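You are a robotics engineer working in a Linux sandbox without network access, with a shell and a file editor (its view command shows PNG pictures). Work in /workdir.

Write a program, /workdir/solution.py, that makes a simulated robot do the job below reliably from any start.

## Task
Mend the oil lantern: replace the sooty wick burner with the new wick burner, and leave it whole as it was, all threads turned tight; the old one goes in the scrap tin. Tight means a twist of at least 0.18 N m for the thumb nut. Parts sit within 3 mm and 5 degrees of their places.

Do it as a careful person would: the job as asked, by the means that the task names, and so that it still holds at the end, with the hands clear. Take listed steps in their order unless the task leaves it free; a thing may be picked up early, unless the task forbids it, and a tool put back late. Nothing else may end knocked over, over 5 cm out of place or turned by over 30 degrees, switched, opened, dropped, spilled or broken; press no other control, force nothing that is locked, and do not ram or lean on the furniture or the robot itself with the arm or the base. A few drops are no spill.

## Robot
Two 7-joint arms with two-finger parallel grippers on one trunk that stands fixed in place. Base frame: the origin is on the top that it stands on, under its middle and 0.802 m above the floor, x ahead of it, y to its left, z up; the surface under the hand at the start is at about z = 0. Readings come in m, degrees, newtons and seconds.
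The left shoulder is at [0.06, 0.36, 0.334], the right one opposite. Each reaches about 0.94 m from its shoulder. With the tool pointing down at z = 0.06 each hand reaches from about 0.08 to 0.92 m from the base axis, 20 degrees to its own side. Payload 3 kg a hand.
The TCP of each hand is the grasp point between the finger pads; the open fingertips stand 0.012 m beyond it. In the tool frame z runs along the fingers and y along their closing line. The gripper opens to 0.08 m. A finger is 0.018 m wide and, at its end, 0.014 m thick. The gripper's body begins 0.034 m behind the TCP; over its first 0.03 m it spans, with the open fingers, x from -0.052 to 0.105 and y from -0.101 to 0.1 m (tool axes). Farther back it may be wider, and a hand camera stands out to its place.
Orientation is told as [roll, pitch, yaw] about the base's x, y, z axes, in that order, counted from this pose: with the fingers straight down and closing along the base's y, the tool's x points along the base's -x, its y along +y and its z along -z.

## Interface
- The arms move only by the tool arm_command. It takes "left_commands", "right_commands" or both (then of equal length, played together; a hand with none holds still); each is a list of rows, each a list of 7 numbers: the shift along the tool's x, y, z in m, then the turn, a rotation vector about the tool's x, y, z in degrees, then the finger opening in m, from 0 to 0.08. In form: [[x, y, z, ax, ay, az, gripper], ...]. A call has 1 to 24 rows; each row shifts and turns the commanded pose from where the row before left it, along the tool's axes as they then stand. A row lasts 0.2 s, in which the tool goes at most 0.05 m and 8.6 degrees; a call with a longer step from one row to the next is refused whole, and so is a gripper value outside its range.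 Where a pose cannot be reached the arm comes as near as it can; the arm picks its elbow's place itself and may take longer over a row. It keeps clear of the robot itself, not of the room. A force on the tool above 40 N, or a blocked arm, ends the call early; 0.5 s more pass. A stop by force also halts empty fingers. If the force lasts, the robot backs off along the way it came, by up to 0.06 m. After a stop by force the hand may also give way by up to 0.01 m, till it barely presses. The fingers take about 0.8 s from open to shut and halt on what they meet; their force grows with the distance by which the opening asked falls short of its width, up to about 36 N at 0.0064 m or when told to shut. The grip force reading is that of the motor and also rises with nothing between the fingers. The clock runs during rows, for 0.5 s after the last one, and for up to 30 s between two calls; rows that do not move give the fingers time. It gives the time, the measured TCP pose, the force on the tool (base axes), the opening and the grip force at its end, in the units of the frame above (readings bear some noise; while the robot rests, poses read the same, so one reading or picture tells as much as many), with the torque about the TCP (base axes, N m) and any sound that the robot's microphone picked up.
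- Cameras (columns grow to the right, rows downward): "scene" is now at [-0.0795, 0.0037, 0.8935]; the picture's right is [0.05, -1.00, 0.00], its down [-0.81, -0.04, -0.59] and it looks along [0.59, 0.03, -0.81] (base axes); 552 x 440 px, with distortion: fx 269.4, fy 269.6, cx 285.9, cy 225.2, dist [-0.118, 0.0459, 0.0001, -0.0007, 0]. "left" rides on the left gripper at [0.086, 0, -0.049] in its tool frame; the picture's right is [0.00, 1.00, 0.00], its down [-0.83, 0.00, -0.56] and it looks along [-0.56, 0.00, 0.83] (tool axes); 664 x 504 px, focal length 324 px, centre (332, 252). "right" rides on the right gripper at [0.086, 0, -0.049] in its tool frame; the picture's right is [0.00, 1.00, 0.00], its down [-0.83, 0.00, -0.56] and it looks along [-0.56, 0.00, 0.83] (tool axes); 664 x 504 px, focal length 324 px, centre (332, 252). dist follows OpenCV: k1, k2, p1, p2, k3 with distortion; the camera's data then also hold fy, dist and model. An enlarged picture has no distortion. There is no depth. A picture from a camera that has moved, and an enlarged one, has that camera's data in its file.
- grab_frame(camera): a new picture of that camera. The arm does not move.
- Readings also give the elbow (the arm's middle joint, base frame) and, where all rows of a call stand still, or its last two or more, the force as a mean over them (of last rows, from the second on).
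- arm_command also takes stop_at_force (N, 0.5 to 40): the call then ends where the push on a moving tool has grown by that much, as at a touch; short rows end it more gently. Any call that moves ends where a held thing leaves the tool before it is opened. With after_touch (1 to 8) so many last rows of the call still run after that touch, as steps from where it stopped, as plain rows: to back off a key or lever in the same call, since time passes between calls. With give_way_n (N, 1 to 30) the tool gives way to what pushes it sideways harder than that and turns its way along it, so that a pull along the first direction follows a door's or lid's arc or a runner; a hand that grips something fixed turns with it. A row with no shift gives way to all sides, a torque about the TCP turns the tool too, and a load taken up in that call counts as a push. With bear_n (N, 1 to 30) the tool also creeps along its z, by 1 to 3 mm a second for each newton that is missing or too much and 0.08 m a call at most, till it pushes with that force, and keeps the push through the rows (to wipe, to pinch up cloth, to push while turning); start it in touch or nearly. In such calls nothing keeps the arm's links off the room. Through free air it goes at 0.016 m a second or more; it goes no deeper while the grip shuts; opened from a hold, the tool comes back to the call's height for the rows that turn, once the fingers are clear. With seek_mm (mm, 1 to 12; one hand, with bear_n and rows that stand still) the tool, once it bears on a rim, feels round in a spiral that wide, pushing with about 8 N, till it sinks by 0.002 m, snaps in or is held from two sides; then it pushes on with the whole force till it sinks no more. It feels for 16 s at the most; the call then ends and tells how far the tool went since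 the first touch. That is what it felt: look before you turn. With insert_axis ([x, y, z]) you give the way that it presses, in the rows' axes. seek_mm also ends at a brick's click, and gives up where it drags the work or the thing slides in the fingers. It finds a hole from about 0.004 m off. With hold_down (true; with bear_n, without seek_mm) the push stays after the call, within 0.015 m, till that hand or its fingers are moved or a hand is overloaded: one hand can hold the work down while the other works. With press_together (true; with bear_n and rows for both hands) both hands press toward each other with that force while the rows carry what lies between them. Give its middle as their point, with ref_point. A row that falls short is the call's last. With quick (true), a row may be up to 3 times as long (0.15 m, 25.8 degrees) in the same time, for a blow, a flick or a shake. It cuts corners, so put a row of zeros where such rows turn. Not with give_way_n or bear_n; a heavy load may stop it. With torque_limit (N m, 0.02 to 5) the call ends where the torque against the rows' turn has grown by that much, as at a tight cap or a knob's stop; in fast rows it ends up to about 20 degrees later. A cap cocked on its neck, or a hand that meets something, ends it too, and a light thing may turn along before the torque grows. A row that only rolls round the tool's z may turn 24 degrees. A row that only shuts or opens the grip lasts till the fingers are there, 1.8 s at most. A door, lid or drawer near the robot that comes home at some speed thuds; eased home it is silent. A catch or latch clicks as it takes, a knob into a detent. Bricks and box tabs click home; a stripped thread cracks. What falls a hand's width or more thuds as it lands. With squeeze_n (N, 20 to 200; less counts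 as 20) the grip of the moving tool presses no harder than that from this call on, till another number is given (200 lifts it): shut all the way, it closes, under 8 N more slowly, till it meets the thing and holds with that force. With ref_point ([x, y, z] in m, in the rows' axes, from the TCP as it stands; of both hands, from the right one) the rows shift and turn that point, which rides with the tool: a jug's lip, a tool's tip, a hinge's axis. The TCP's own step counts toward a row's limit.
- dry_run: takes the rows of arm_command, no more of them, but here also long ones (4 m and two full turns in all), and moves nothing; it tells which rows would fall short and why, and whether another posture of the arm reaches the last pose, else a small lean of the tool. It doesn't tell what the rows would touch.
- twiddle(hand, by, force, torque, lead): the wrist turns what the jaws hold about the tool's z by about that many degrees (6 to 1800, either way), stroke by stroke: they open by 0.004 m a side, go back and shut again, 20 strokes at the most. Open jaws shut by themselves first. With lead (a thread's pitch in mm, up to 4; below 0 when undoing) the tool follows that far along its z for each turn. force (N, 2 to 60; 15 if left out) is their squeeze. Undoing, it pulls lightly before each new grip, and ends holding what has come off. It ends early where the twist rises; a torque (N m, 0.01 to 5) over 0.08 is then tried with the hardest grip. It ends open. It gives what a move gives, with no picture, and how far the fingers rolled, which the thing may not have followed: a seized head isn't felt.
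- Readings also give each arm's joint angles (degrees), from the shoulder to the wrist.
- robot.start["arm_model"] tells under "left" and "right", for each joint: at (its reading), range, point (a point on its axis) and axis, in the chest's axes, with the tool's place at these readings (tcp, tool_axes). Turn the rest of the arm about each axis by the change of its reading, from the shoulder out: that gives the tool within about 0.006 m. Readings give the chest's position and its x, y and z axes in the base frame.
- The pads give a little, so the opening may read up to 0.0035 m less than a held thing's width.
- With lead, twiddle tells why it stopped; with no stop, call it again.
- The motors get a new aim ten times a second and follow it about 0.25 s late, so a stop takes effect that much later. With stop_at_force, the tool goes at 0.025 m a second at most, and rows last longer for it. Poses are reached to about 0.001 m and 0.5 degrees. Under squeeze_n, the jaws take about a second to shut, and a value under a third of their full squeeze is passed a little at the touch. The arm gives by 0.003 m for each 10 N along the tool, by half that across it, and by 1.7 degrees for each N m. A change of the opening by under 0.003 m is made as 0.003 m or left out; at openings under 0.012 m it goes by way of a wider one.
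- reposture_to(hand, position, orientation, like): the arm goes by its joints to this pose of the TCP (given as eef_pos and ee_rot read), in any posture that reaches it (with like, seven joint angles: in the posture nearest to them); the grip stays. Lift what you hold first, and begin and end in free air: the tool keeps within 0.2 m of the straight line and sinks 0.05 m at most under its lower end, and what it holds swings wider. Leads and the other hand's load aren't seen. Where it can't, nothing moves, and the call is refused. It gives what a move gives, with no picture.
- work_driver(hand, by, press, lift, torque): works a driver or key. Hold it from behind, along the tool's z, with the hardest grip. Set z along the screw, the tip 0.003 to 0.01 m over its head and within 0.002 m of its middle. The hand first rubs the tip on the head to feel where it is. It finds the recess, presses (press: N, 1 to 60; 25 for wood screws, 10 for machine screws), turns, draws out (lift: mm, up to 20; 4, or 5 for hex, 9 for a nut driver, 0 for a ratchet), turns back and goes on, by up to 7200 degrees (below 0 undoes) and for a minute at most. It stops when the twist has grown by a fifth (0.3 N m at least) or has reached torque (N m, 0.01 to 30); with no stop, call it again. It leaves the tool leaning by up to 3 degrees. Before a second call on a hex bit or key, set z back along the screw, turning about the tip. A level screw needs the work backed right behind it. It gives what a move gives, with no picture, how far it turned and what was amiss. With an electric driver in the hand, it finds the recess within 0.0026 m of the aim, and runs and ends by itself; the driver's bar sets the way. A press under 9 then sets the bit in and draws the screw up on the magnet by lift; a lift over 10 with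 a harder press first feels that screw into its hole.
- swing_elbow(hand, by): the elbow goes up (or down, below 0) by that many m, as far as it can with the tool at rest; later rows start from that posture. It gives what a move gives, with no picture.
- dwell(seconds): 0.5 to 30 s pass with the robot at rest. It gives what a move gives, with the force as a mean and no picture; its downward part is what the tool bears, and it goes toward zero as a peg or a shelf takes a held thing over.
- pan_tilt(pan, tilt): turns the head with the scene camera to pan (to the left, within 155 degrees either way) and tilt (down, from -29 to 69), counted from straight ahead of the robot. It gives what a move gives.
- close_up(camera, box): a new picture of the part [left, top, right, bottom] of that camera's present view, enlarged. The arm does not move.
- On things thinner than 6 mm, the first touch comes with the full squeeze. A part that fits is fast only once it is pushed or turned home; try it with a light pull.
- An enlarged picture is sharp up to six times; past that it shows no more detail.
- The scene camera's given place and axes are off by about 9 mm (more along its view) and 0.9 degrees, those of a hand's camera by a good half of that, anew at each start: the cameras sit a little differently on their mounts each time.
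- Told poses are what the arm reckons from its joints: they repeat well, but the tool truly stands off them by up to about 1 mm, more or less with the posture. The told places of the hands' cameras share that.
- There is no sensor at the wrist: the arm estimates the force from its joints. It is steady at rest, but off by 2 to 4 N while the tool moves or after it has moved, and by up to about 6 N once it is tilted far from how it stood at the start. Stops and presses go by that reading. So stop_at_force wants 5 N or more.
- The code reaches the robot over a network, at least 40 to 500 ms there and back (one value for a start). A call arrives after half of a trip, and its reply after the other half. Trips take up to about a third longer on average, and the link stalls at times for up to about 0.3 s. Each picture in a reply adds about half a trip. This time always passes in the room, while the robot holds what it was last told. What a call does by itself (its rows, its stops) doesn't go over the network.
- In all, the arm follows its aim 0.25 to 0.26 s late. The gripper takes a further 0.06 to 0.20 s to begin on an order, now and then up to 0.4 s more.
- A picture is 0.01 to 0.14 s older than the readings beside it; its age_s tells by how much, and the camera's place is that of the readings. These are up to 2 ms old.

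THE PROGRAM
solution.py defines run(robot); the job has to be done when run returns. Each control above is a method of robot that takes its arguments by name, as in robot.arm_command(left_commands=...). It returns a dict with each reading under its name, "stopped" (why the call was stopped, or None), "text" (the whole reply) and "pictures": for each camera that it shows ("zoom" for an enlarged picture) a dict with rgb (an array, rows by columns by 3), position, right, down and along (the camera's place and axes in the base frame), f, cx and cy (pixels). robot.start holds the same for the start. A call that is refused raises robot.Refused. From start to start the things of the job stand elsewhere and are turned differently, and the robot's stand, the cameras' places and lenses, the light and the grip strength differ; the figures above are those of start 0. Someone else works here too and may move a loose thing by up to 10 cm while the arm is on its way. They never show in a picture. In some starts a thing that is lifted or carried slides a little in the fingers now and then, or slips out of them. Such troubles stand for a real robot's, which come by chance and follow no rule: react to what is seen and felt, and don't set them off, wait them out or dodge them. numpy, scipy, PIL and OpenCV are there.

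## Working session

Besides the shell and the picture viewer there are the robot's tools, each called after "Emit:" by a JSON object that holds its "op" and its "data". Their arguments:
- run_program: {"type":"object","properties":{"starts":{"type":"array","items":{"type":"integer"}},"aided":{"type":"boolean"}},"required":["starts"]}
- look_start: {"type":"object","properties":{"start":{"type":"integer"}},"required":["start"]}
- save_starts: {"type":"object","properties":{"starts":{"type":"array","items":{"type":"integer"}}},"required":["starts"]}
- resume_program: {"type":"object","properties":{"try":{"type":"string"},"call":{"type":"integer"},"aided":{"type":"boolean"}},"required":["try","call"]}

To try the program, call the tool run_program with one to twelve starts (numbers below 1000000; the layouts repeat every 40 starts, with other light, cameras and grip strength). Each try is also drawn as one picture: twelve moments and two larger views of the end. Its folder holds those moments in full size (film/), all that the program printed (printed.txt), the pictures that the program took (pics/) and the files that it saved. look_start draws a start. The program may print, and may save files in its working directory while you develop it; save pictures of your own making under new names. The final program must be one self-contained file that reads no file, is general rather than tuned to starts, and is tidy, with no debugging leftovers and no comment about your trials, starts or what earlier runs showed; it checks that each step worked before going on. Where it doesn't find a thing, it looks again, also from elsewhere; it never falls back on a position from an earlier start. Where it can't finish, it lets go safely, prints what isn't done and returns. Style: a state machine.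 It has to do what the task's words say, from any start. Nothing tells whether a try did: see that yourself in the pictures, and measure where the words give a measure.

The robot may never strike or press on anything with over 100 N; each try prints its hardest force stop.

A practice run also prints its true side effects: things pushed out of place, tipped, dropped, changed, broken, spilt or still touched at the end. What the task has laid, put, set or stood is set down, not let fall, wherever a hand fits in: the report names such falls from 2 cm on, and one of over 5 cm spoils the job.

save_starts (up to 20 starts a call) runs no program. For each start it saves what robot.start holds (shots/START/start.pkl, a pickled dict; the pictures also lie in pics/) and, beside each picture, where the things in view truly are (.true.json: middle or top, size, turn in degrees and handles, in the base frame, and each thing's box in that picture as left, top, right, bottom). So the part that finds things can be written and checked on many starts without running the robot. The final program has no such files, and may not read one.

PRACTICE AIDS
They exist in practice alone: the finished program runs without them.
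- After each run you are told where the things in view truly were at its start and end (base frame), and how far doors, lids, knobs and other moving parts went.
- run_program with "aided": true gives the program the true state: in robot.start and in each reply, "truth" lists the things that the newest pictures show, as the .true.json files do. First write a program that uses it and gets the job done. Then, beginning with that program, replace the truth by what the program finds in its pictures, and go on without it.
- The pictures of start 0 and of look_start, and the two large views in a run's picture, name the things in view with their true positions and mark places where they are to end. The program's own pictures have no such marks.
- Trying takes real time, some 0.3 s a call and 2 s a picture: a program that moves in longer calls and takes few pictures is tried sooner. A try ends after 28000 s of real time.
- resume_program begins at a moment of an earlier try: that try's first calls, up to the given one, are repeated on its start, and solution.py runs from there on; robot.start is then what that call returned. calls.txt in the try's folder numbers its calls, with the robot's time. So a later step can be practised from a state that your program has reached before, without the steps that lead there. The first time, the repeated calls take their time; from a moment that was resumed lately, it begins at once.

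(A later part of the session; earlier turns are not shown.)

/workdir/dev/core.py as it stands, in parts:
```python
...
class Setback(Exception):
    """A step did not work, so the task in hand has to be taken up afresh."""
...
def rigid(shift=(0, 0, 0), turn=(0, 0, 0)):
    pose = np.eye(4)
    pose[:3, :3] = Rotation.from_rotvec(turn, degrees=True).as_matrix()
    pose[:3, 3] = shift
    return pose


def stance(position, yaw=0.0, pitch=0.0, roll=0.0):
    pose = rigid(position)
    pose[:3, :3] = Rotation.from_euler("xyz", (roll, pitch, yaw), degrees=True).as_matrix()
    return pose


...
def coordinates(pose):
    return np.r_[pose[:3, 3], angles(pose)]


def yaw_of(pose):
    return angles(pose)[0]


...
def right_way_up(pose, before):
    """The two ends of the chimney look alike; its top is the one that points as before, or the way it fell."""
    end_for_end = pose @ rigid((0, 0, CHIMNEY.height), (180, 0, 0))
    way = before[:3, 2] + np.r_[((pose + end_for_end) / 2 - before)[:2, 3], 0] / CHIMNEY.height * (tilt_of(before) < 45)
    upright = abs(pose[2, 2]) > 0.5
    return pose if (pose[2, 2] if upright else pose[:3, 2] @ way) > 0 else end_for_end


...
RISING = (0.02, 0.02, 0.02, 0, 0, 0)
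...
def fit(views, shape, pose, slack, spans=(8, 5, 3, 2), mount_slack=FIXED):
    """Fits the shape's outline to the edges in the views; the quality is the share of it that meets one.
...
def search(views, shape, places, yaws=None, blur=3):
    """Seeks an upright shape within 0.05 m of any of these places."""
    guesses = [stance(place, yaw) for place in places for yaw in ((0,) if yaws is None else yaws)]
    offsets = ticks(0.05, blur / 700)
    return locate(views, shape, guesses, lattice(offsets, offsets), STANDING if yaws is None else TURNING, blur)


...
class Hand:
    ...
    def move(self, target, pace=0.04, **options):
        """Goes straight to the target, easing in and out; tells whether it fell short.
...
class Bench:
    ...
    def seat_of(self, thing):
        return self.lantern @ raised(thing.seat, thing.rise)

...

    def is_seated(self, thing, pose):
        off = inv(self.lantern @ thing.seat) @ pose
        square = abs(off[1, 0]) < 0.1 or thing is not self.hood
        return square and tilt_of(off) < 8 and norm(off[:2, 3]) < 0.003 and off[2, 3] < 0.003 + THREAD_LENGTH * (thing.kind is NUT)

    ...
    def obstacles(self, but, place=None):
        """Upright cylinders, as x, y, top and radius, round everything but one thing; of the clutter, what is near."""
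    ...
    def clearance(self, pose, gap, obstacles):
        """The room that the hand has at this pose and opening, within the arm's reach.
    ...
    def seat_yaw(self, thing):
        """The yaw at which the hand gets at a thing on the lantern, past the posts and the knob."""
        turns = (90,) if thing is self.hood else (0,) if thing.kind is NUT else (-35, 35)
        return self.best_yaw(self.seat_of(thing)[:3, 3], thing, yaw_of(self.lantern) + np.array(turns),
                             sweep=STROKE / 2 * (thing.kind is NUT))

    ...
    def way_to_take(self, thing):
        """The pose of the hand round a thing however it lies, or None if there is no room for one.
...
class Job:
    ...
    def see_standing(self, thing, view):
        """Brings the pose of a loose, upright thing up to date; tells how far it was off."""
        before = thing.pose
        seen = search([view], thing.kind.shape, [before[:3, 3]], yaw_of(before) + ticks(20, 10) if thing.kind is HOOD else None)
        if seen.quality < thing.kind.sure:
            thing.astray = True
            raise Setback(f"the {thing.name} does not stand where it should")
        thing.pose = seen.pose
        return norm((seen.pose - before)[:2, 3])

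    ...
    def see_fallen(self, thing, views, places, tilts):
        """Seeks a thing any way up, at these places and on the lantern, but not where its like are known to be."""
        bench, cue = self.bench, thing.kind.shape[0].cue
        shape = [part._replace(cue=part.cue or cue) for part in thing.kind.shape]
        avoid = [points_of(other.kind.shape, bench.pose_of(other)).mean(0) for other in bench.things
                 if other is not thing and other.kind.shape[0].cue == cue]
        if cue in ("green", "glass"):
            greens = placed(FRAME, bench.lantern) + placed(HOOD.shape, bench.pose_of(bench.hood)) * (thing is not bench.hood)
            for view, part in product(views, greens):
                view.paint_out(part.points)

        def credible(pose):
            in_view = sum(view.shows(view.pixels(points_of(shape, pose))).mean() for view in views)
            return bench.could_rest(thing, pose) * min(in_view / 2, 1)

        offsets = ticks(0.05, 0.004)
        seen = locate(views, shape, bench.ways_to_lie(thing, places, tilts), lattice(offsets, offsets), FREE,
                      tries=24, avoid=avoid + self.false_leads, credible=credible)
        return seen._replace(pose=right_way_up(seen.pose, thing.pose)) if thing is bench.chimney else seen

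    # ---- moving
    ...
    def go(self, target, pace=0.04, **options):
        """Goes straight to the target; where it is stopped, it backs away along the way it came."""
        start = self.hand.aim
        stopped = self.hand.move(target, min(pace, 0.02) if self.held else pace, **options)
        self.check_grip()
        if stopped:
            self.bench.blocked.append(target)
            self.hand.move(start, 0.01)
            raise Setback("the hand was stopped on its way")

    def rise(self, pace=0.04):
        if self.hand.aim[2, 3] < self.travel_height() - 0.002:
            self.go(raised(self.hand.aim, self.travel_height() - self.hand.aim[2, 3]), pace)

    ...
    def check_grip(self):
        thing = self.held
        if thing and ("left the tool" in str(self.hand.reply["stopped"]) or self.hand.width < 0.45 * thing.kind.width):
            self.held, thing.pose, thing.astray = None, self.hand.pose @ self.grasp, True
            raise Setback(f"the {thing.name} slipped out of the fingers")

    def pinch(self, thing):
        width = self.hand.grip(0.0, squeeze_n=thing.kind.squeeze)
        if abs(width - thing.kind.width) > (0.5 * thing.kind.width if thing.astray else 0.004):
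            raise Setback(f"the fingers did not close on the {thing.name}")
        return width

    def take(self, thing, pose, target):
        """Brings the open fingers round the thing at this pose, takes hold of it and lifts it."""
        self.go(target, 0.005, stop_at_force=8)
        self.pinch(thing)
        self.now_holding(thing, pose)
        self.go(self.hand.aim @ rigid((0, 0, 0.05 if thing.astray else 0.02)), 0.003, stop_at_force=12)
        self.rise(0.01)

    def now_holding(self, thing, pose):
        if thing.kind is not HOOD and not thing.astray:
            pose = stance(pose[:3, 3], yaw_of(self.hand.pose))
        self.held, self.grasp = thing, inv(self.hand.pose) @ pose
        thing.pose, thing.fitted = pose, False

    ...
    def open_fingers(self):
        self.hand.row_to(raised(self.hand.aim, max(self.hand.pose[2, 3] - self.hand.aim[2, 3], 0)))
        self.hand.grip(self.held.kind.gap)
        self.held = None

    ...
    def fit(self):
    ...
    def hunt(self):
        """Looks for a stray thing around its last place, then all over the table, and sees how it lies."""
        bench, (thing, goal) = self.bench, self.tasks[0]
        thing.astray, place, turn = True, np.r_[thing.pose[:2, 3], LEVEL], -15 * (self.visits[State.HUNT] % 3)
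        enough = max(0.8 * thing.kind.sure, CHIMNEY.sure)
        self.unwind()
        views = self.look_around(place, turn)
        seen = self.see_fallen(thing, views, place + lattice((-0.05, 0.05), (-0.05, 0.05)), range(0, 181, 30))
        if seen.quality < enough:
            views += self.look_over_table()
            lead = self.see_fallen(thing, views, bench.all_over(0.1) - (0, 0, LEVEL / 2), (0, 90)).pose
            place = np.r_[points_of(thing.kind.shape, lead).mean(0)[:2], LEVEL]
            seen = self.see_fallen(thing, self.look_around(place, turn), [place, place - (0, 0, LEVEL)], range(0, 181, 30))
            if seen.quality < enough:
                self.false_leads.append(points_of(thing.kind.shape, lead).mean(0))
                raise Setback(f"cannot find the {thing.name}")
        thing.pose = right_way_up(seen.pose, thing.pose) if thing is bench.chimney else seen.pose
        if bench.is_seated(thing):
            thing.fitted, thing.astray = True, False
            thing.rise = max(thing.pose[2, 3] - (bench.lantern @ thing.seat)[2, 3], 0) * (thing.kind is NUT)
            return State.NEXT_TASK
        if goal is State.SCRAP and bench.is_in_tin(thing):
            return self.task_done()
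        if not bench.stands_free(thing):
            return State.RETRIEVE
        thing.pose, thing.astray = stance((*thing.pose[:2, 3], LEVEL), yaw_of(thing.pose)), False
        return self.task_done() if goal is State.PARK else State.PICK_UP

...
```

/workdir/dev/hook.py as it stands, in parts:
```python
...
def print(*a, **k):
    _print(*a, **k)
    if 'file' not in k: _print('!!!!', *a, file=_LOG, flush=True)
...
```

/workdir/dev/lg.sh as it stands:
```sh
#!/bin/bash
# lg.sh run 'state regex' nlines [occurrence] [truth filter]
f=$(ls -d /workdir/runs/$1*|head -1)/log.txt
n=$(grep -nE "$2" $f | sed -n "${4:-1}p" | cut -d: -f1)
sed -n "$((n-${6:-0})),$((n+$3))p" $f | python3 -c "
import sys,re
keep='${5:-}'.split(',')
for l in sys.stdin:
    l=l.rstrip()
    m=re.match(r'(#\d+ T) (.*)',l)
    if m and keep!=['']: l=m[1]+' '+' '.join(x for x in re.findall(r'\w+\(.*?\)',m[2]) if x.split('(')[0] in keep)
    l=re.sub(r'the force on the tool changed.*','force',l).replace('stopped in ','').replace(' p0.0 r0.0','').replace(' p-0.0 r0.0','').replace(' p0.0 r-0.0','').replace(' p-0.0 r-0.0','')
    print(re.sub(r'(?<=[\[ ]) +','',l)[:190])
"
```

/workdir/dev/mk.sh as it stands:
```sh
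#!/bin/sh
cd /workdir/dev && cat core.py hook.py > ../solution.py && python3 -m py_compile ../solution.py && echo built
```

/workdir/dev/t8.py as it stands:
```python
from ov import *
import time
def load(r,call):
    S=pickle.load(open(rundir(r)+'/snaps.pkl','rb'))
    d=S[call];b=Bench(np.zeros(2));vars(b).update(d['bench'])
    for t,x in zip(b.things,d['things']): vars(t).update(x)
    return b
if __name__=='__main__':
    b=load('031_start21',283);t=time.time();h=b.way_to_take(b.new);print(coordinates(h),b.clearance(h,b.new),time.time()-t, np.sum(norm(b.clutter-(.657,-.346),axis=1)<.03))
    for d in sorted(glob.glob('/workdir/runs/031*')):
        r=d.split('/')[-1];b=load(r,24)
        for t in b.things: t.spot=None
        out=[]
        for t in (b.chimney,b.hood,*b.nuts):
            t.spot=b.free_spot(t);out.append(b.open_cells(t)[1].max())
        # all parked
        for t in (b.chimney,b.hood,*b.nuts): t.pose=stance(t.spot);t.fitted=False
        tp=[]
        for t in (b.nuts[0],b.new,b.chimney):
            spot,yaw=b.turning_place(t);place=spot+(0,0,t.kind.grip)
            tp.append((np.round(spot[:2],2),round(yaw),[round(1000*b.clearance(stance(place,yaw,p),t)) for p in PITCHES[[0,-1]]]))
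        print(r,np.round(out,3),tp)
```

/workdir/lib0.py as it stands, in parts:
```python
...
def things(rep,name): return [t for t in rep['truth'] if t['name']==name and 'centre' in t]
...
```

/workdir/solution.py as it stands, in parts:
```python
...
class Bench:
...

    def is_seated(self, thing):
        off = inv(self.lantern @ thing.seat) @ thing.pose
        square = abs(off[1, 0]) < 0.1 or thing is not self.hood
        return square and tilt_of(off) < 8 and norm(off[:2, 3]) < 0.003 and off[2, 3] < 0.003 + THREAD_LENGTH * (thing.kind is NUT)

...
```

```bash
cd /workdir/dev; python3 - <<'EOF'
s=open('core.py').read()
def rep(a,b,n=1):
    global s
    assert s.count(a)==n,(s.count(a),a)
    s=s.replace(a,b)
rep('''        """Seeks a thing any way up, at these places and on the lantern, but not where its like are known to be."""
        bench, cue = self.bench, thing.kind.shape[0].cue
''','''        """Seeks a thing any way up, at these places and on the lantern, but not where its like are known to be."""
        bench, cue = self.bench, thing.kind.shape[0].cue
        seated = fit(views, thing.kind.shape, bench.seat_of(thing), RISING, (6, 4, 3, 2))
''')
rep('''        return seen._replace(pose=right_way_up(seen.pose, thing.pose)) if thing is bench.chimney else seen
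''','''        if seated.quality > max(seen.quality - 0.05, thing.kind.sure):
            return seated
        return seen._replace(pose=right_way_up(seen.pose, thing.pose)) if thing is bench.chimney else seen
''')
rep('''        thing.pose = right_way_up(seen.pose, thing.pose) if thing is bench.chimney else seen.pose
''','''        thing.pose = seen.pose
''')
rep('''    def is_seated(self, thing, pose):
        off = inv(self.lantern @ thing.seat) @ pose
''','''    def is_seated(self, thing):
        off = inv(self.lantern @ thing.seat) @ thing.pose
''')
rep('''        """Brings the open fingers round the thing at this pose, takes hold of it and lifts it."""
        self.go(target, 0.005, stop_at_force=8)
        self.pinch(thing)
        self.now_holding(thing, pose)
        self.go(self.hand.aim @ rigid((0, 0, 0.05 if thing.astray else 0.02)), 0.003, stop_at_force=12)
        self.rise(0.01)
''','''        """Brings the open fingers round the thing at this pose, takes hold of it and lifts it, unless it is caught."""
        self.go(target, 0.005, stop_at_force=8)
        self.pinch(thing)
        self.now_holding(thing, pose)
        caught = self.hand.move(self.hand.aim @ rigid((0, 0, 0.05 if thing.astray else 0.02)), 0.003, stop_at_force=10)
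        self.check_grip()
        if caught:
            self.hand.move(target, 0.003, stop_at_force=20)
            self.open_fingers()
            thing.astray = self.lantern_lost = True
            raise Setback(f"the {thing.name} is caught on something")
        self.rise(0.01)
''')
rep('''            self.hand.move(start, 0.01)
''','''            self.hand.move(start, 0.01, stop_at_force=20)
''')
open('core.py','w').write(s)
EOF
cat > t17.py <<'EOF'
from t8 import *
b=load('038_start8',321); t=time.time(); h=b.way_to_take(b.new); print(None if h is None else np.round(coordinates(h),3), time.time()-t)
for c in ((.5947,-.0662,.1454,-53.9,15),(.5952,-.0659,.1462,127.8,-15),(.5976,-.0767,.1512,-61.8,30),(.5871,-.0573,.0784,-40.1,0)):
    print(b.clearance(stance(c[:3],*c[3:]),.048,b.obstacles(b.new)))
b=load('038_start8',24)
for t in b.things[:5]:
    y=b.seat_yaw(t); print(t.name, y-yaw_of(b.lantern), b.clearance(stance(b.seat_of(t)[:3,3]+(0,0,t.kind.grip),y),t.kind.gap,b.obstacles(t)))
b.hood.fitted=b.chimney.fitted=False
for t in b.things[:4]: t.fitted=False; t.pose=stance(t.spot)
for turn in range(0,91,5): print(turn, round(b.clearance(stance(b.seat_of(b.old)[:3,3]+(0,0,b.old.kind.grip),yaw_of(b.lantern)+turn),.048,b.obstacles(b.old)),4),end='; ')
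EOF
python3 t17.py
```

```text
[  0.587  -0.056   0.079 116.093   0.      0.   ] 7.588337421417236
-0.0016747747220805043
-0.002590352690801213
-0.009755857450423476
-0.017207548417699968
first thumb nut 0.0 0.012999999999999966
second thumb nut 0.0 0.012999999999999855
hood -90.0 -0.0009584054212076944
chimney -35.0 -0.0195
sooty burner -35.0 -0.028
0 -0.0255; 5 -0.0225; 10 -0.018; 15 -0.0135; 20 -0.0092; 25 -0.005; 30 -0.001; 35 0.0028; 40 0.0028; 45 -0.0002; 50 -0.0036; 55 -0.0072; 60 -0.011; 65 -0.015; 70 -0.0192; 75 -0.0235; 80 -0.0255; 85 -0.0255; 90 -0.0255; 
```

```bash
cd /workdir/dev; cat inj.py; ./mk.sh
```

```text
# ======== test drops ========
_PLAN = None
def _plan(s):
    rng = np.random.default_rng(int(abs(s.robot.start['right_eef_pos'][0]) * 1e4) + _SEED)
    picks = rng.choice(_TASKS, _COUNT, replace=False)
    return {int(10 - k): (rng.uniform(*_NEAR), rng.random() < _TUMBLE, rng.choice([-1, 1]) * rng.uniform(15, 30)) for k in picks}
_go = Job.go
def _go2(s, target, pace=0.04, **o):
    """drops the held thing where its way passes a given distance from the lantern"""
    global _PLAN
    if _PLAN is None: _PLAN = _plan(s); _log('plan', _PLAN)
    far = norm((target - s.hand.aim)[:2, 3]) > 0.1
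    if s.held and far and len(s.tasks) in _PLAN:
        near, tumble, pitch = _PLAN[len(s.tasks)]
        a, b = coordinates(s.hand.aim), coordinates(target)
        cs = a + np.linspace(0, 1, 200)[:, None] * (b - a); miss = abs(norm(cs[:, :2] - s.bench.lantern[:2, 3], axis=1) - near)
        if miss.min() < 0.055:
            _PLAN.pop(len(s.tasks)); c = cs[miss.argmin()]
            _go(s, stance(c[:3], *c[3:]))
            if tumble and s.held: s.hand.move(stance(c[:3] + (0, 0, 0.02), c[3], pitch)); s.check_grip()
            s.hand.grip(min(s.held.kind.gap + 0.01, 0.08)); s.hand.grip(0.0)
            if tumble: s.hand.move(stance(c[:3] + (0, 0, 0.02), *c[3:]))
            _log('TESTDROP', s.held.name, tumble, near)
            s.check_grip()
    return _go(s, target, pace, **o)
Job.go = _go2
_SEED, _COUNT, _TASKS, _NEAR, _TUMBLE = 0, 1, [3, 6], (0.0, 0.2), 0.0
built
```

Emit:
{"op": "run_program", "data": {"starts": [40,41,42,43,44,45,46,47,48,49,50,51], "aided": true}}

```text
start 40: the program ran to its end; ended at 1259 s after 662 calls; force stops 0; side effects: none; picture: runs/039_start40/film.png
truly, at the start (base frame, m): lantern base middle [0.559, -0.218, 0.088], turned 117.0 degrees; new wick burner middle [0.59, -0.05, 0.033], turned -142.0 degrees; glass chimney middle [0.559, -0.218, 0.1], turned 117.0 degrees; lantern hood middle [0.559, -0.218, 0.17], turned 117.0 degrees; thumb nut middle [0.583, -0.264, 0.163], turned 117.0 degrees; thumb nut middle [0.535, -0.172, 0.163], turned 117.0 degrees; sooty wick burner middle [0.559, -0.218, 0.073], turned 117.0 degrees; scrap tin top [0.647, 0.228, 0.014], turned 90.0 degrees; grey work board middle [0.632, -0.102, 0.01], turned 90.0 degrees; scrap tin middle [0.647, 0.228, 0.025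], turned 90.0 degrees; tea towel middle [0.302, -0.529, 0.023], its own corners [[0.409, -0.539, 0.003], [0.346, -0.436, 0.004], [0.346, -0.5, 0.061], [0.174, -0.684, 0.008]], 23% lying open
truly, at the end (base frame, m): lantern base middle [0.56, -0.212, 0.088], turned 114.0 degrees; new wick burner middle [0.56, -0.212, 0.073], turned 158.0 degrees; glass chimney middle [0.561, -0.212, 0.1], turned 117.0 degrees; lantern hood middle [0.561, -0.212, 0.17], turned 115.0 degrees; thumb nut middle [0.582, -0.26, 0.163], turned -134.0 degrees; thumb nut middle [0.539, -0.165, 0.163], turned 169.0 degrees; sooty wick burner middle [0.655, 0.237, 0.037], turned 146.0 degrees; scrap tin top [0.647, 0.228, 0.014], turned 90.0 degrees; lantern leaflet middle [0.286, -0.114, 0.133], turned 102.0 degrees
PARK: the second thumb nut slipped out of the fingers
PICK_UP: the first thumb nut slipped out of the fingers
The lantern is mended.

start 41: the program ran to its end; ended at 1252 s after 685 calls; force stops 0; side effects: none; picture: runs/039_start41/film.png
truly, at the start (base frame, m): lantern base middle [0.691, -0.18, 0.088], turned 62.0 degrees; new wick burner middle [0.713, -0.441, 0.033], turned 78.0 degrees; glass chimney middle [0.691, -0.18, 0.1], turned 62.0 degrees; lantern hood middle [0.691, -0.18, 0.17], turned 62.0 degrees; thumb nut middle [0.667, -0.226, 0.163], turned 62.0 degrees; thumb nut middle [0.716, -0.134, 0.163], turned 62.0 degrees; sooty wick burner middle [0.691, -0.18, 0.073], turned 62.0 degrees; scrap tin top [0.657, 0.163, 0.014], turned 89.0 degrees; lantern leaflet middle [0.301, -0.24, 0.133], turned 98.0 degrees; scrap tin middle [0.657, 0.163, 0.025], turned 89.0 degrees
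truly, at the end (base frame, m): lantern base middle [0.68, -0.174, 0.088], turned 62.0 degrees; new wick burner middle [0.679, -0.173, 0.073], turned 162.0 degrees; glass chimney middle [0.679, -0.173, 0.1], turned 61.0 degrees; lantern hood middle [0.679, -0.174, 0.17], turned 62.0 degrees; thumb nut middle [0.656, -0.22, 0.163], turned 144.0 degrees; thumb nut middle [0.704, -0.128, 0.163], turned -55.0 degrees; sooty wick burner middle [0.662, 0.168, 0.037], turned 35.0 degrees; scrap tin top [0.657, 0.163, 0.014], turned 89.0 degrees; lantern leaflet middle [0.301, -0.24, 0.133], turned 98.0 degrees
PICK_UP: the first thumb nut slipped out of the fingers
The lantern is mended.

start 42: the program ran to its end; ended at 1241 s after 689 calls; force stops 0; side effects: none; picture: runs/039_start42/film.png
truly, at the start (base frame, m): lantern base middle [0.734, -0.133, 0.088], turned 72.0 degrees; new wick burner middle [0.595, -0.326, 0.033], turned 41.0 degrees; glass chimney middle [0.734, -0.133, 0.1], turned 72.0 degrees; lantern hood middle [0.734, -0.133, 0.17], turned 72.0 degrees; thumb nut middle [0.718, -0.182, 0.163], turned 72.0 degrees; thumb nut middle [0.75, -0.083, 0.163], turned 72.0 degrees; sooty wick burner middle [0.734, -0.133, 0.073], turned 72.0 degrees; scrap tin top [0.655, 0.21, 0.014], turned 90.0 degrees; scrap tin middle [0.655, 0.21, 0.025], turned 90.0 degrees
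truly, at the end (base frame, m): lantern base middle [0.729, -0.128, 0.088], turned 69.0 degrees; new wick burner middle [0.729, -0.128, 0.073], turned 72.0 degrees; glass chimney middle [0.729, -0.128, 0.1], turned 68.0 degrees; lantern hood middle [0.728, -0.129, 0.17], turned 69.0 degrees; thumb nut middle [0.711, -0.177, 0.163], turned 121.0 degrees; thumb nut middle [0.748, -0.08, 0.163], turned 130.0 degrees; sooty wick burner middle [0.663, 0.218, 0.037], turned 45.0 degrees; scrap tin top [0.655, 0.21, 0.014], turned 90.0 degrees; lantern leaflet middle [0.334, -0.122, 0.133], turned 88.0 degrees
The lantern is mended.

start 43: the program ran to its end; ended at 1185 s after 669 calls; force stops 0; side effects: none; picture: runs/039_start43/film.png
truly, at the start (base frame, m): lantern base middle [0.676, -0.103, 0.088], turned 74.0 degrees; new wick burner middle [0.756, -0.332, 0.033], turned 176.0 degrees; glass chimney middle [0.676, -0.103, 0.1], turned 74.0 degrees; lantern hood middle [0.676, -0.103, 0.17], turned 74.0 degrees; thumb nut middle [0.661, -0.153, 0.163], turned 74.0 degrees; thumb nut middle [0.69, -0.053, 0.163], turned 74.0 degrees; sooty wick burner middle [0.676, -0.103, 0.073], turned 74.0 degrees; scrap tin top [0.647, 0.211, 0.014], turned 91.0 degrees; lantern leaflet middle [0.299, -0.169, 0.133], turned 92.0 degrees; scrap tin middle [0.647, 0.211, 0.025], turned 91.0 degrees; grey work board middle [0.635, -0.119, 0.01], turned 91.0 degrees; tea towel middle [0.302, -0.529, 0.023], its own corners [[0.409, -0.539, 0.003], [0.346, -0.436, 0.004], [0.346, -0.5, 0.061], [0.174, -0.684, 0.008]], 23% lying open
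truly, at the end (base frame, m): lantern base middle [0.673, -0.101, 0.088], turned 69.0 degrees; new wick burner middle [0.672, -0.101, 0.073], turned -123.0 degrees; glass chimney middle [0.672, -0.101, 0.1], turned 68.0 degrees; lantern hood middle [0.672, -0.101, 0.17], turned 69.0 degrees; thumb nut middle [0.654, -0.149, 0.163], turned 79.0 degrees; thumb nut middle [0.692, -0.053, 0.163], turned 93.0 degrees; sooty wick burner middle [0.653, 0.217, 0.037], turned 35.0 degrees; scrap tin top [0.647, 0.211, 0.014], turned 91.0 degrees; lantern leaflet middle [0.299, -0.169, 0.133], turned 92.0 degrees
The lantern is mended.

start 44: the program ran to its end; ended at 1251 s after 687 calls; force stops 0; side effects: none; picture: runs/039_start44/film.png
truly, at the start (base frame, m): lantern base middle [0.553, -0.078, 0.088], turned 109.0 degrees; new wick burner middle [0.712, -0.188, 0.033], turned 153.0 degrees; glass chimney middle [0.553, -0.078, 0.1], turned 109.0 degrees; lantern hood middle [0.553, -0.078, 0.17], turned 109.0 degrees; thumb nut middle [0.57, -0.128, 0.163], turned 109.0 degrees; thumb nut middle [0.536, -0.029, 0.163], turned 109.0 degrees; sooty wick burner middle [0.553, -0.078, 0.073], turned 109.0 degrees; scrap tin top [0.597, 0.16, 0.014], turned 90.0 degrees; scrap tin middle [0.597, 0.16, 0.025], turned 90.0 degrees; grey work board middle [0.583, -0.17, 0.01], turned 90.0 degrees
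truly, at the end (base frame, m): lantern base middle [0.556, -0.079, 0.088], turned 106.0 degrees; new wick burner middle [0.556, -0.079, 0.073], turned -151.0 degrees; glass chimney middle [0.556, -0.078, 0.1], turned 106.0 degrees; lantern hood middle [0.556, -0.078, 0.17], turned 106.0 degrees; thumb nut middle [0.57, -0.129, 0.163], turned -152.0 degrees; thumb nut middle [0.541, -0.029, 0.163], turned -148.0 degrees; sooty wick burner middle [0.598, 0.162, 0.037], turned 35.0 degrees; scrap tin top [0.598, 0.16, 0.014], turned 90.0 degrees; lantern leaflet middle [0.25, -0.123, 0.133], turned 82.0 degrees
The lantern is mended.

start 45: the program ran to its end; ended at 1688 s after 780 calls; force stops 0; side effects: none; picture: runs/039_start45/film.png
truly, at the start (base frame, m): lantern base middle [0.559, -0.052, 0.088], turned 107.0 degrees; new wick burner middle [0.639, -0.433, 0.033], turned -135.0 degrees; glass chimney middle [0.559, -0.052, 0.1], turned 107.0 degrees; lantern hood middle [0.559, -0.052, 0.17], turned 107.0 degrees; thumb nut middle [0.575, -0.101, 0.163], turned 107.0 degrees; thumb nut middle [0.543, -0.002, 0.163], turned 107.0 degrees; sooty wick burner middle [0.559, -0.052, 0.073], turned 107.0 degrees; scrap tin top [0.607, 0.178, 0.014], turned 90.0 degrees; scrap tin middle [0.607, 0.178, 0.025], turned 90.0 degrees; grey work board middle [0.59, -0.152, 0.01], turned 90.0 degrees
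truly, at the end (base frame, m): lantern base middle [0.566, -0.042, 0.088], turned 103.0 degrees; new wick burner middle [0.566, -0.042, 0.073], turned 171.0 degrees; glass chimney middle [0.566, -0.041, 0.1], turned 102.0 degrees; lantern hood middle [0.566, -0.041, 0.17], turned 103.0 degrees; thumb nut middle [0.578, -0.093, 0.163], turned 81.0 degrees; thumb nut middle [0.554, 0.009, 0.163], turned -28.0 degrees; sooty wick burner middle [0.609, 0.181, 0.037], turned 35.0 degrees; scrap tin top [0.608, 0.178, 0.014], turned 90.0 degrees; lantern leaflet middle [0.269, -0.105, 0.133], turned 87.0 degrees
FIT: the new burner slipped out of the fingers
RETRIEVE: the new burner is caught on something
SHOVE: there is no room to get at the new burner
RETRIEVE: the new burner slipped out of the fingers
The lantern is mended.

start 46: the program ran to its end; ended at 1177 s after 701 calls; force stops 0; side effects: none; picture: runs/039_start46/film.png
truly, at the start (base frame, m): lantern base middle [0.647, -0.085, 0.088], turned 82.0 degrees; new wick burner middle [0.505, -0.101, 0.033], turned 61.0 degrees; glass chimney middle [0.647, -0.085, 0.1], turned 82.0 degrees; lantern hood middle [0.647, -0.085, 0.17], turned 82.0 degrees; thumb nut middle [0.64, -0.137, 0.163], turned 82.0 degrees; thumb nut middle [0.655, -0.034, 0.163], turned 82.0 degrees; sooty wick burner middle [0.647, -0.085, 0.073], turned 82.0 degrees; scrap tin top [0.6, 0.229, 0.014], turned 90.0 degrees; scrap tin middle [0.6, 0.229, 0.025], turned 90.0 degrees; grey work board middle [0.585, -0.101, 0.01], turned 90.0 degrees; lantern leaflet middle [0.251, -0.051, 0.133], turned 88.0 degrees
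truly, at the end (base frame, m): lantern base middle [0.645, -0.081, 0.088], turned 85.0 degrees; new wick burner middle [0.645, -0.081, 0.073], turned 81.0 degrees; glass chimney middle [0.645, -0.081, 0.1], turned 84.0 degrees; lantern hood middle [0.646, -0.08, 0.17], turned 85.0 degrees; thumb nut middle [0.641, -0.133, 0.163], turned 135.0 degrees; thumb nut middle [0.649, -0.029, 0.163], turned 131.0 degrees; sooty wick burner middle [0.604, 0.235, 0.037], turned 35.0 degrees; scrap tin top [0.6, 0.229, 0.014], turned 90.0 degrees
The lantern is mended.

start 47: the program ran to its end; ended at 1216 s after 702 calls; force stops 0; side effects: none; picture: runs/039_start47/film.png
truly, at the start (base frame, m): lantern base middle [0.627, -0.085, 0.088], turned 48.0 degrees; new wick burner middle [0.733, -0.407, 0.033], turned 168.0 degrees; glass chimney middle [0.627, -0.085, 0.1], turned 48.0 degrees; lantern hood middle [0.627, -0.085, 0.17], turned 48.0 degrees; thumb nut middle [0.592, -0.124, 0.163], turned 48.0 degrees; thumb nut middle [0.661, -0.046, 0.163], turned 48.0 degrees; sooty wick burner middle [0.627, -0.085, 0.073], turned 48.0 degrees; scrap tin top [0.655, 0.21, 0.014], turned 90.0 degrees; lantern leaflet middle [0.298, -0.086, 0.133], turned 78.0 degrees; scrap tin middle [0.655, 0.21, 0.025], turned 90.0 degrees; grey work board middle [0.64, -0.12, 0.01], turned 90.0 degrees
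truly, at the end (base frame, m): lantern base middle [0.627, -0.083, 0.088], turned 48.0 degrees; new wick burner middle [0.627, -0.083, 0.073], turned -145.0 degrees; glass chimney middle [0.628, -0.083, 0.1], turned 47.0 degrees; lantern hood middle [0.628, -0.083, 0.17], turned 47.0 degrees; thumb nut middle [0.592, -0.122, 0.163], turned 113.0 degrees; thumb nut middle [0.662, -0.045, 0.163], turned 109.0 degrees; sooty wick burner middle [0.663, 0.217, 0.037], turned 35.0 degrees; scrap tin top [0.655, 0.21, 0.014], turned 90.0 degrees; lantern leaflet middle [0.298, -0.086, 0.133], turned 78.0 degrees
PICK_UP: the first thumb nut does not stand where it should
The lantern is mended.

start 48: the program ran to its end; ended at 1256 s after 675 calls; force stops 0; side effects: none; picture: runs/039_start48/film.png
truly, at the start (base frame, m): lantern base middle [0.588, -0.051, 0.088], turned 82.0 degrees; new wick burner middle [0.684, -0.234, 0.033], turned -71.0 degrees; glass chimney middle [0.588, -0.051, 0.1], turned 82.0 degrees; lantern hood middle [0.588, -0.051, 0.17], turned 82.0 degrees; thumb nut middle [0.58, -0.102, 0.163], turned 82.0 degrees; thumb nut middle [0.596, 0.001, 0.163], turned 82.0 degrees; sooty wick burner middle [0.588, -0.051, 0.073], turned 82.0 degrees; scrap tin top [0.647, 0.159, 0.014], turned 90.0 degrees; scrap tin middle [0.647, 0.159, 0.025], turned 90.0 degrees; grey work board middle [0.631, -0.171, 0.01], turned 90.0 degrees
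truly, at the end (base frame, m): lantern base middle [0.6, -0.051, 0.088], turned 70.0 degrees; new wick burner middle [0.6, -0.051, 0.073], turned -17.0 degrees; glass chimney middle [0.601, -0.05, 0.1], turned 70.0 degrees; lantern hood middle [0.601, -0.051, 0.17], turned 70.0 degrees; thumb nut middle [0.582, -0.1, 0.163], turned -45.0 degrees; thumb nut middle [0.618, -0.002, 0.163], turned -78.0 degrees; sooty wick burner middle [0.65, 0.163, 0.037], turned 35.0 degrees; scrap tin top [0.648, 0.159, 0.014], turned 90.0 degrees; lantern leaflet middle [0.281, -0.119, 0.133], turned 99.0 degrees
PICK_UP: the second thumb nut slipped out of the fingers
The lantern is mended.

start 49: the program ran to its end; ended at 1268 s after 709 calls; force stops 0; side effects: none; picture: runs/039_start49/film.png
truly, at the start (base frame, m): lantern base middle [0.701, -0.233, 0.088], turned 60.0 degrees; new wick burner middle [0.657, -0.05, 0.033], turned -124.0 degrees; glass chimney middle [0.701, -0.233, 0.1], turned 60.0 degrees; lantern hood middle [0.701, -0.233, 0.17], turned 60.0 degrees; thumb nut middle [0.675, -0.278, 0.163], turned 60.0 degrees; thumb nut middle [0.726, -0.188, 0.163], turned 60.0 degrees; sooty wick burner middle [0.701, -0.233, 0.073], turned 60.0 degrees; scrap tin top [0.655, 0.16, 0.014], turned 90.0 degrees; scrap tin middle [0.655, 0.16, 0.025], turned 90.0 degrees; lantern leaflet middle [0.323, -0.164, 0.133], turned 87.0 degrees; grey work board middle [0.64, -0.17, 0.01], turned 90.0 degrees; tea towel middle [0.302, -0.579, 0.023], its own corners [[0.409, -0.589, 0.003], [0.346, -0.486, 0.004], [0.346, -0.55, 0.061], [0.174, -0.734, 0.008]], 23% lying open
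truly, at the end (base frame, m): lantern base middle [0.701, -0.233, 0.088], turned 61.0 degrees; new wick burner middle [0.702, -0.233, 0.073], turned -125.0 degrees; glass chimney middle [0.702, -0.233, 0.1], turned 62.0 degrees; lantern hood middle [0.702, -0.233, 0.17], turned 61.0 degrees; thumb nut middle [0.676, -0.279, 0.163], turned 124.0 degrees; thumb nut middle [0.726, -0.188, 0.163], turned 106.0 degrees; sooty wick burner middle [0.659, 0.165, 0.037], turned 35.0 degrees; scrap tin top [0.655, 0.16, 0.014], turned 90.0 degrees; lantern leaflet middle [0.323, -0.164, 0.133], turned 87.0 degrees
The lantern is mended.

start 50: the program ran to its end; ended at 1299 s after 659 calls; force stops 0; side effects: none; picture: runs/039_start50/film.png
truly, at the start (base frame, m): lantern base middle [0.581, -0.033, 0.088], turned 104.0 degrees; new wick burner middle [0.587, -0.3, 0.033], turned -140.0 degrees; glass chimney middle [0.581, -0.033, 0.1], turned 104.0 degrees; lantern hood middle [0.581, -0.033, 0.17], turned 104.0 degrees; thumb nut middle [0.594, -0.083, 0.163], turned 104.0 degrees; thumb nut middle [0.569, 0.018, 0.163], turned 104.0 degrees; sooty wick burner middle [0.581, -0.033, 0.073], turned 104.0 degrees; scrap tin top [0.657, 0.195, 0.014], turned 90.0 degrees; scrap tin middle [0.657, 0.195, 0.025], turned 90.0 degrees; grey work board middle [0.641, -0.135, 0.01], turned 90.0 degrees; lantern leaflet middle [0.32, -0.11, 0.133], turned 86.0 degrees
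truly, at the end (base frame, m): lantern base middle [0.579, -0.033, 0.088], turned 101.0 degrees; new wick burner middle [0.579, -0.033, 0.073], turned -70.0 degrees; glass chimney middle [0.579, -0.033, 0.1], turned 101.0 degrees; lantern hood middle [0.579, -0.034, 0.17], turned 101.0 degrees; thumb nut middle [0.589, -0.084, 0.163], turned 136.0 degrees; thumb nut middle [0.57, 0.018, 0.163], turned -114.0 degrees; sooty wick burner middle [0.664, 0.201, 0.037], turned 35.0 degrees; scrap tin top [0.657, 0.195, 0.014], turned 90.0 degrees; lantern leaflet middle [0.32, -0.11, 0.133], turned 86.0 degrees
The lantern is mended.

start 51: the program ran to its end; ended at 564 s after 365 calls; force stops 0; side effects: lantern nut1 is still touched; picture: runs/039_start51/film.png
truly, at the start (base frame, m): lantern base middle [0.506, -0.118, 0.088], turned 116.0 degrees; new wick burner middle [0.71, -0.464, 0.033], turned 72.0 degrees; glass chimney middle [0.506, -0.118, 0.1], turned 116.0 degrees; lantern hood middle [0.506, -0.118, 0.17], turned 116.0 degrees; thumb nut middle [0.529, -0.165, 0.163], turned 116.0 degrees; thumb nut middle [0.483, -0.072, 0.163], turned 116.0 degrees; sooty wick burner middle [0.506, -0.118, 0.073], turned 116.0 degrees; scrap tin top [0.598, 0.139, 0.014], turned 90.0 degrees; scrap tin middle [0.598, 0.139, 0.025], turned 90.0 degrees; grey work board middle [0.584, -0.191, 0.01], turned 90.0 degrees; lantern leaflet middle [0.246, -0.088, 0.133], turned 89.0 degrees
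truly, at the end (base frame, m): lantern base middle [0.497, -0.116, 0.088], turned 121.0 degrees; new wick burner middle [0.71, -0.464, 0.033], turned 72.0 degrees; glass chimney middle [0.498, -0.116, 0.1], turned 121.0 degrees; lantern hood middle [0.498, -0.116, 0.171], turned 121.0 degrees; thumb nut middle [0.649, -0.252, 0.018], turned 66.0 degrees; thumb nut middle [0.466, -0.33, 0.412], turned -11.0 degrees; sooty wick burner middle [0.498, -0.116, 0.073], turned 121.0 degrees; scrap tin top [0.598, 0.139, 0.014], turned 90.0 degrees
und no way there; nothing moved
NEXT_TASK: it found no way there; nothing moved
NEXT_TASK: it found no way there; nothing moved
NEXT_TASK: it found no way there; nothing moved
NEXT_TASK: it found no way there; nothing moved
NEXT_TASK: it found no way there; nothing moved
NEXT_TASK: it found no way there; nothing moved
NEXT_TASK: it found no way there; nothing moved
NEXT_TASK: it found no way there; nothing moved
NEXT_TASK: it found no way there; nothing moved
NEXT_TASK: it found no way there; nothing moved
NEXT_TASK: it found no way there; nothing moved
NEXT_TASK: it found no way there; nothing moved
NEXT_TASK: it found no way there; nothing moved
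NEXT_TASK: it found no way there; nothing moved
NEXT_TASK: it found no way there; nothing moved
NEXT_TASK: it found no way there; nothing moved
NEXT_TASK: it found no way there; nothing moved
NEXT_TASK: it found no way there; nothing moved
NEXT_TASK: it found no way there; nothing moved
NEXT_TASK: it found no way there; nothing moved
NEXT_TASK: it found no way there; nothing moved
NEXT_TASK: it found no way there; nothing moved
NEXT_TASK: it found no way there; nothing moved
NEXT_TASK: it found no way there; nothing moved
NEXT_TASK: it found no way there; nothing moved
NEXT_TASK: it found no way there; nothing moved
NEXT_TASK: it found no way there; nothing moved
NEXT_TASK: it found no way there; nothing moved
NEXT_TASK: it found no way there; nothing moved
NEXT_TASK: it found no way there; nothing moved
Not done: park the second thumb nut.
Not done: park the hood.
Not done: park the chimney.
Not done: scrap the sooty burner.
Not done: fit the new burner.
Not done: fit the chimney.
Not done: fit the hood.
Not done: fit the first thumb nut.
Not done: fit the second thumb nut.
WITHDRAW: it found no way there; nothing moved
WITHDRAW: it found no way there; nothing moved
WITHDRAW: it found no way there; nothing moved
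WITHDRAW: it found no way there; nothing moved
WITHDRAW: it found no way there; nothing moved
WITHDRAW: it found no way there; nothing moved
WITHDRAW: it found no way there; nothing moved
WITHDRAW: it found no way there; nothing moved
WITHDRAW: it found no way there; nothing moved
WITHDRAW: it found no way there; nothing moved
WITHDRAW: it found no way there; nothing moved
WITHDRAW: it found no way there; nothing moved
WITHDRAW: it found no way there; nothing moved
WITHDRAW: it found no way there; nothing moved
WITHDRAW: it found no way there; nothing moved
WITHDRAW: it found no way there; nothing moved
```

```bash
cd /workdir/dev; ./lg.sh 039_start51 'found no way' 2 1 n,L 16 | cut -c1-170; grep -E "^#[0-9]+ [0-9]+s r" ../runs/039_start51/log.txt | awk 'NR%12==0' | sed -E 's/ e\[.*(J[-0-9,]+).*/ \1/' | cut -c1-100; N=20 python3 rc.py 039_start45 | cut -c1-150
```

```text
#245 T L(497,-116,10 y121) n(649,-252,10 y66) n(574,-478,10 y-120 t180)
#246 466s r 19r (553.2,-573.4,227.2) y102.2 e[-0.5 -0.2 0.1] [0. 0.1 0.2] F[0.8 -0.1 -0.1] Tz0.09 w36.0/36 J-5,6,-18,128,2,46,-127
#247 T L(497,-116,10 y121) n(649,-252,10 y66) n(574,-478,10 y-120 t180)
 [82] see_fallen.fit [243, 245, 247] (470.6,-71.7,161.2) y121.1 q0.00 0.0s tilt0 head0 mid[471. -72. 169.]
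 [83] see_fallen.locate [243, 245, 247] (573.7,-478.3,24.7) y149.4 p-0.0 r176.5 q0.77 5.7s tilt177 head60 mid[574. -478. 17.]
== RETRIEVE second thumb nut t=466 call 247
#248 478s r 19r (568.3,-512.7,227.2) y-3.9 p-16.5 r0.0 e[0.4 0.6 0.1] [-0.2 -0.2 -0. ] F[1.4 0.8 -1.4] Tz0.04 w36.0/36 J0,0,-17,141,10,23,-21
#249 483s r 19r (583.6,-451.8,227.2) y-110.0 p-33.0 r0.0 e[-0.3 -0.2 0.6] [0.1 0.2 -0. ] F[2.4 -2.8 -2.6] Tz-0.24 w36.0/36 J52,18,-55,122,-20,58,118
#250 485s r 8r (583.6,-451.8,97.8) y-110.0 p-33.0 r-0.0 e[-0.1 -0.4 -0.5] [0. 0.1 0. ] F[1.8 -0.8 -0.1] Tz-0.1 w36.0/36 J55,45,-57,124,10,43,105
#251 488s r 10r (583.6,-451.8,67.7) y-110.0 p-33.0 r-0.0 e[-0. -0.1 -0.2] [0. 0.1 0. ] F[2.6 0.9 -0.4] Tz-0.09 w36.0/36 J52,48,-54,123,11,40,105 stop8
#252 491s r 14r (574.2,-477.4,25.8) y-110.0 p-33.0 r-0.0 e[0. -0.5 -0.2] [0.1 0.1 0. ] F[0.9 -2.1 -0.8] Tz0.0 w36.0/36 J47,52,-49,123,14,34,104 stop8
#253 492s r 2r (574.2,-477.7,25.7) y-110.0 p-33.0 r-0.0 e[0. 0.1 1. ] [-0. 0.1 0. ] F[1.1 -1.5 0.3] Tz0.0 w24.3/0 J47,52,-50,123,14,34,104 sque200
#254 497s r 21r (583.5,-452.1,67.7) y-110.0 p-33.0 r-0.0 e[-0.7 -0.1 -0.1] [0.1 0.1 0. ] F[3.2 -0.7 -1. ] Tz-0.36 w24.3/0 J52,48,-54,123,11,40,105 stop10
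#255 502s r 19r (583.1,-452.2,217.3) y-109.9 p-32.9 r-0.0 e[1. 0.7 0.2] [0. 0. 0.] F[2. -1. -2.5] Tz-0.31 w24.3/0 J67,34,-73,123,1,55,104
== NEXT_TASK second thumb nut t=502 call 255
#256 506s r 20r (470.0,-330.0,420.0) y-0.0 e[1. 1.3 0.4] [-0.4 0.3 0. ] F[3.5 0.3 -0.4] Tz-0.24 w24.3/0 J133,37,-139,131,23,80,-16
!!!! NEXT_TASK: it found no way there; nothing moved
== NEXT_TASK second thumb nut t=506 call 256
#257 507s r 2r (470.0,-330.0,420.0) y-0.0 e[-0.3 -0. -0. ] [0. -0.2 -0.2] F[3.6 1.6 -0.1] Tz-0.07 w24.3/0 J134,37,-140,132,24,79,-17
#24 63s r 2r (502.7,-118.4,230.2) y10.0 p-0.1 r-0.0 J17,0,12,134,-0,45,19
#40 90s r 11r (529.2,-166.5,172.8) y71.2 p0.0 r0.1 J11,8,11,136,-2,37,-47
#55 112s r 2r (527.4,-167.6,174.6) y70.8 p-0.0 r-0.1 J10,7,13,136,-3,37,-46
#69 136s r 2r (526.5,-168.9,175.6) y69.7 p0.0 r0.1 J9,7,14,136,-2,37,-46
#84 161s r 2r (525.5,-169.4,177.0) y69.5 p0.0 r0.0 J8,6,14,136,-3,38,-45
#98 185s r 11r (524.7,-170.7,177.8) y69.0 p-0.0 r-0.0 J8,6,14,137,-2,37,-45
#112 209s r 11r (523.9,-170.8,178.4) y67.9 p0.0 r-0.0 J8,6,14,137,-2,38,-44
#128 240s r 21r (648.9,-252.6,227.2) y10.2 p0.1 r0.2 J8,15,3,114,-0,51,0
#144 267s r 11r (481.7,-75.7,173.6) y68.7 p-0.1 r-0.0 J16,8,18,135,-4,37,-32
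#159 289s r 2r (477.3,-73.6,174.8) y71.5 p-0.0 r-0.0 J16,7,19,136,-4,37,-34
#173 314s r 2r (474.6,-73.4,175.6) y73.2 p0.2 r-0.0 J15,7,19,136,-4,37,-36
#188 338s r 2r (471.0,-72.2,176.9) y75.7 p0.0 r0.0 J15,6,20,137,-4,37,-38
#202 362s r 11r (470.8,-72.3,177.7) y75.7 p0.0 r-0.0 J15,6,20,137,-4,37,-38
#216 385s r 11r (470.6,-71.9,178.3) y76.2 p0.1 r0.0 J15,6,20,136,-3,38,-38
#234 430s r 11r (433.9,-75.5,220.5) y6.8 p-15.0 r0.0 J10,-9,29,150,-9,25,40
#249 483s r 19r (583.6,-451.8,227.2) y-110.0 p-33.0 r0.0 J52,18,-55,122,-20,58,118
#261 511s r 2r (470.0,-330.0,420.0) y0.0 p0.0 r0.0 J133,37,-140,132,24,79,-17
#273 524s r 2r (470.0,-330.0,420.0) y0.0 p-0.0 r-0.0 J133,37,-139,132,24,79,-17
#285 537s r 2r (470.0,-330.0,420.0) y-0.0 p0.0 r-0.0 J133,37,-139,132,24,80,-18
#297 550s r 2r (470.0,-330.0,420.0) y-0.0 p0.0 r0.0 J133,37,-140,132,24,80,-18
#309 563s r 2r (470.0,-330.0,420.0) y-0.0 p-0.0 r0.0 J134,37,-140,132,24,79,-17
--- 039_start45
FIT: the new burner slipped out of the fingers #289 at [557, -50, 192]
    [92] see_fallen.fit [293, 295, 297] (557.4,-47.9,50.5) y112.0 p0.0 r0.0 q0.17 0.1s tilt0 head0 mid[557. -48. 73.] q0.17 0.1s tilt0 head0 mid[557. 
    [93] q0.34 6.4s tilt41 head131 mid[553. -46. 63.] T new(449,-125,5 y29 t90)
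   RETRIEVE@297
RETRIEVE: the new burner is caught on something #306 at [553, -45, 72]
   FIND_LANTERN@307
    [97] see_fallen.fit [322, 324, 326] (557.7,-49.2,50.8) y114.5 p0.0 r0.0 q0.17 0.1s tilt0 head0 mid[558. -49. 73.] q0.17 0.1s tilt0 head0 mid[558. 
    [98] q0.33 5.0s tilt125 head32 mid[559. -46. 52.] T new(449,-125,5 y29 t90)
   RETRIEVE@326
   SHOVE@326
SHOVE: there is no room to get at the new burner #325 at [616, -85, 203]
    [99] see_fallen.fit [329, 331, 333] (556.0,-48.4,50.5) y114.5 p0.0 r0.0 q0.17 0.1s tilt0 head0 mid[556. -48. 73.] q0.17 0.1s tilt0 head0 mid[556. 
    [100] q0.69 6.3s tilt91 head-60 mid[ 449. -126. 26.] T new(449,-125,5 y29 t90)
   RETRIEVE@333
   STAND_UP@341
    [101] see_fallen.fit [352, 354, 356] (553.8,-46.0,57.4) y114.5 p0.0 r0.0 q0.29 0.0s tilt0 head0 mid[554. -46. 80.] q0.29 0.0s tilt0 head0 mid[554.
    [102] q0.69 4.4s tilt91 head119 mid[ 620. -527. 25.] T new(620,-528,6 y-152 t90)
   RETRIEVE@356
RETRIEVE: the new burner slipped out of the fingers #364 at [606, -502, 183]
    [103] see_fallen.fit [370, 372, 374] (554.3,-45.9,56.8) y114.5 p0.0 r0.0 q0.17 0.0s tilt0 head0 mid[554. -46. 79.] q0.17 0.0s tilt0 head0 mid[554.
```

```bash
cd /workdir/dev; cat > t18.py <<'EOF'
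import re,glob,numpy as np,collections,sys
K={'first thumb nut':'n','second thumb nut':'n','hood':'hd','chimney':'ch','sooty burner':'old','new burner':'new'}
res=collections.defaultdict(list)
for d in sorted(glob.glob('/workdir/runs/0[3-9]*')):
    if d.split('/')[-1][:3]<'032': continue
    try: L=open(d+'/log.txt').read().split('\n')
    except: continue
    T=[];key=''
    for l in L:
        m=re.match(r'== (\w+) (.*) t=',l)
        if m: key=K.get(m[2],'');T=[]
        m=re.match(r'#\d+ T (.*)',l)
        if m: T+=[tuple(map(float,x)) for x in re.findall(r'(?<![a-z])'+key+r'\((-?\d+),(-?\d+),(-?\d+)',m[1])] if key else []
        if 'see_fallen.locate' in l:
            nv=len(re.search(r'locate \[(.*?)\]',l)[1].split(','));q=float(re.search(r' q([\d.]+)',l)[1]);mid=np.array(re.search(r'mid\[(.*?)\]',l)[1].split(),float)
            ok=any(np.hypot(*(mid[:2]-t[:2]))<15 for t in T)
            res[key,nv,ok].append(q)
for k in sorted(res): print(k,len(res[k]),np.sort(res[k])[:14] if k[2] else np.sort(res[k])[::-1][:14])
EOF
python3 t18.py
```

```text
('ch', 3, False) 8 [0.38 0.2  0.18 0.17 0.15 0.14 0.13 0.12]
('ch', 3, True) 59 [0.2  0.23 0.26 0.36 0.36 0.36 0.37 0.37 0.38 0.38 0.38 0.39 0.39 0.39]
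('ch', 6, False) 1 [0.31]
('ch', 6, True) 5 [0.46 0.48 0.49 0.53 0.55]
('hd', 3, True) 27 [0.6  0.73 0.73 0.73 0.74 0.75 0.75 0.76 0.79 0.83 0.83 0.84 0.85 0.85]
('n', 3, False) 46 [0.49 0.47 0.46 0.44 0.43 0.43 0.43 0.42 0.42 0.42 0.41 0.41 0.4  0.39]
('n', 3, True) 101 [0.   0.4  0.41 0.44 0.49 0.54 0.55 0.57 0.63 0.64 0.65 0.66 0.68 0.68]
('n', 6, False) 21 [0.41 0.39 0.37 0.36 0.35 0.32 0.31 0.31 0.3  0.3  0.29 0.29 0.29 0.29]
('n', 6, True) 1 [0.74]
('new', 3, False) 3 [0.34 0.33 0.27]
('new', 3, True) 51 [0.53 0.54 0.55 0.56 0.56 0.57 0.58 0.58 0.59 0.59 0.6  0.6  0.6  0.6 ]
('new', 6, True) 1 [0.65]
('old', 3, False) 2 [0.24 0.2 ]
('old', 3, True) 14 [0.61 0.62 0.62 0.64 0.68 0.7  0.72 0.79 0.8  0.81 0.82 0.83 0.85 0.88]
('old', 6, True) 1 [0.81]
```

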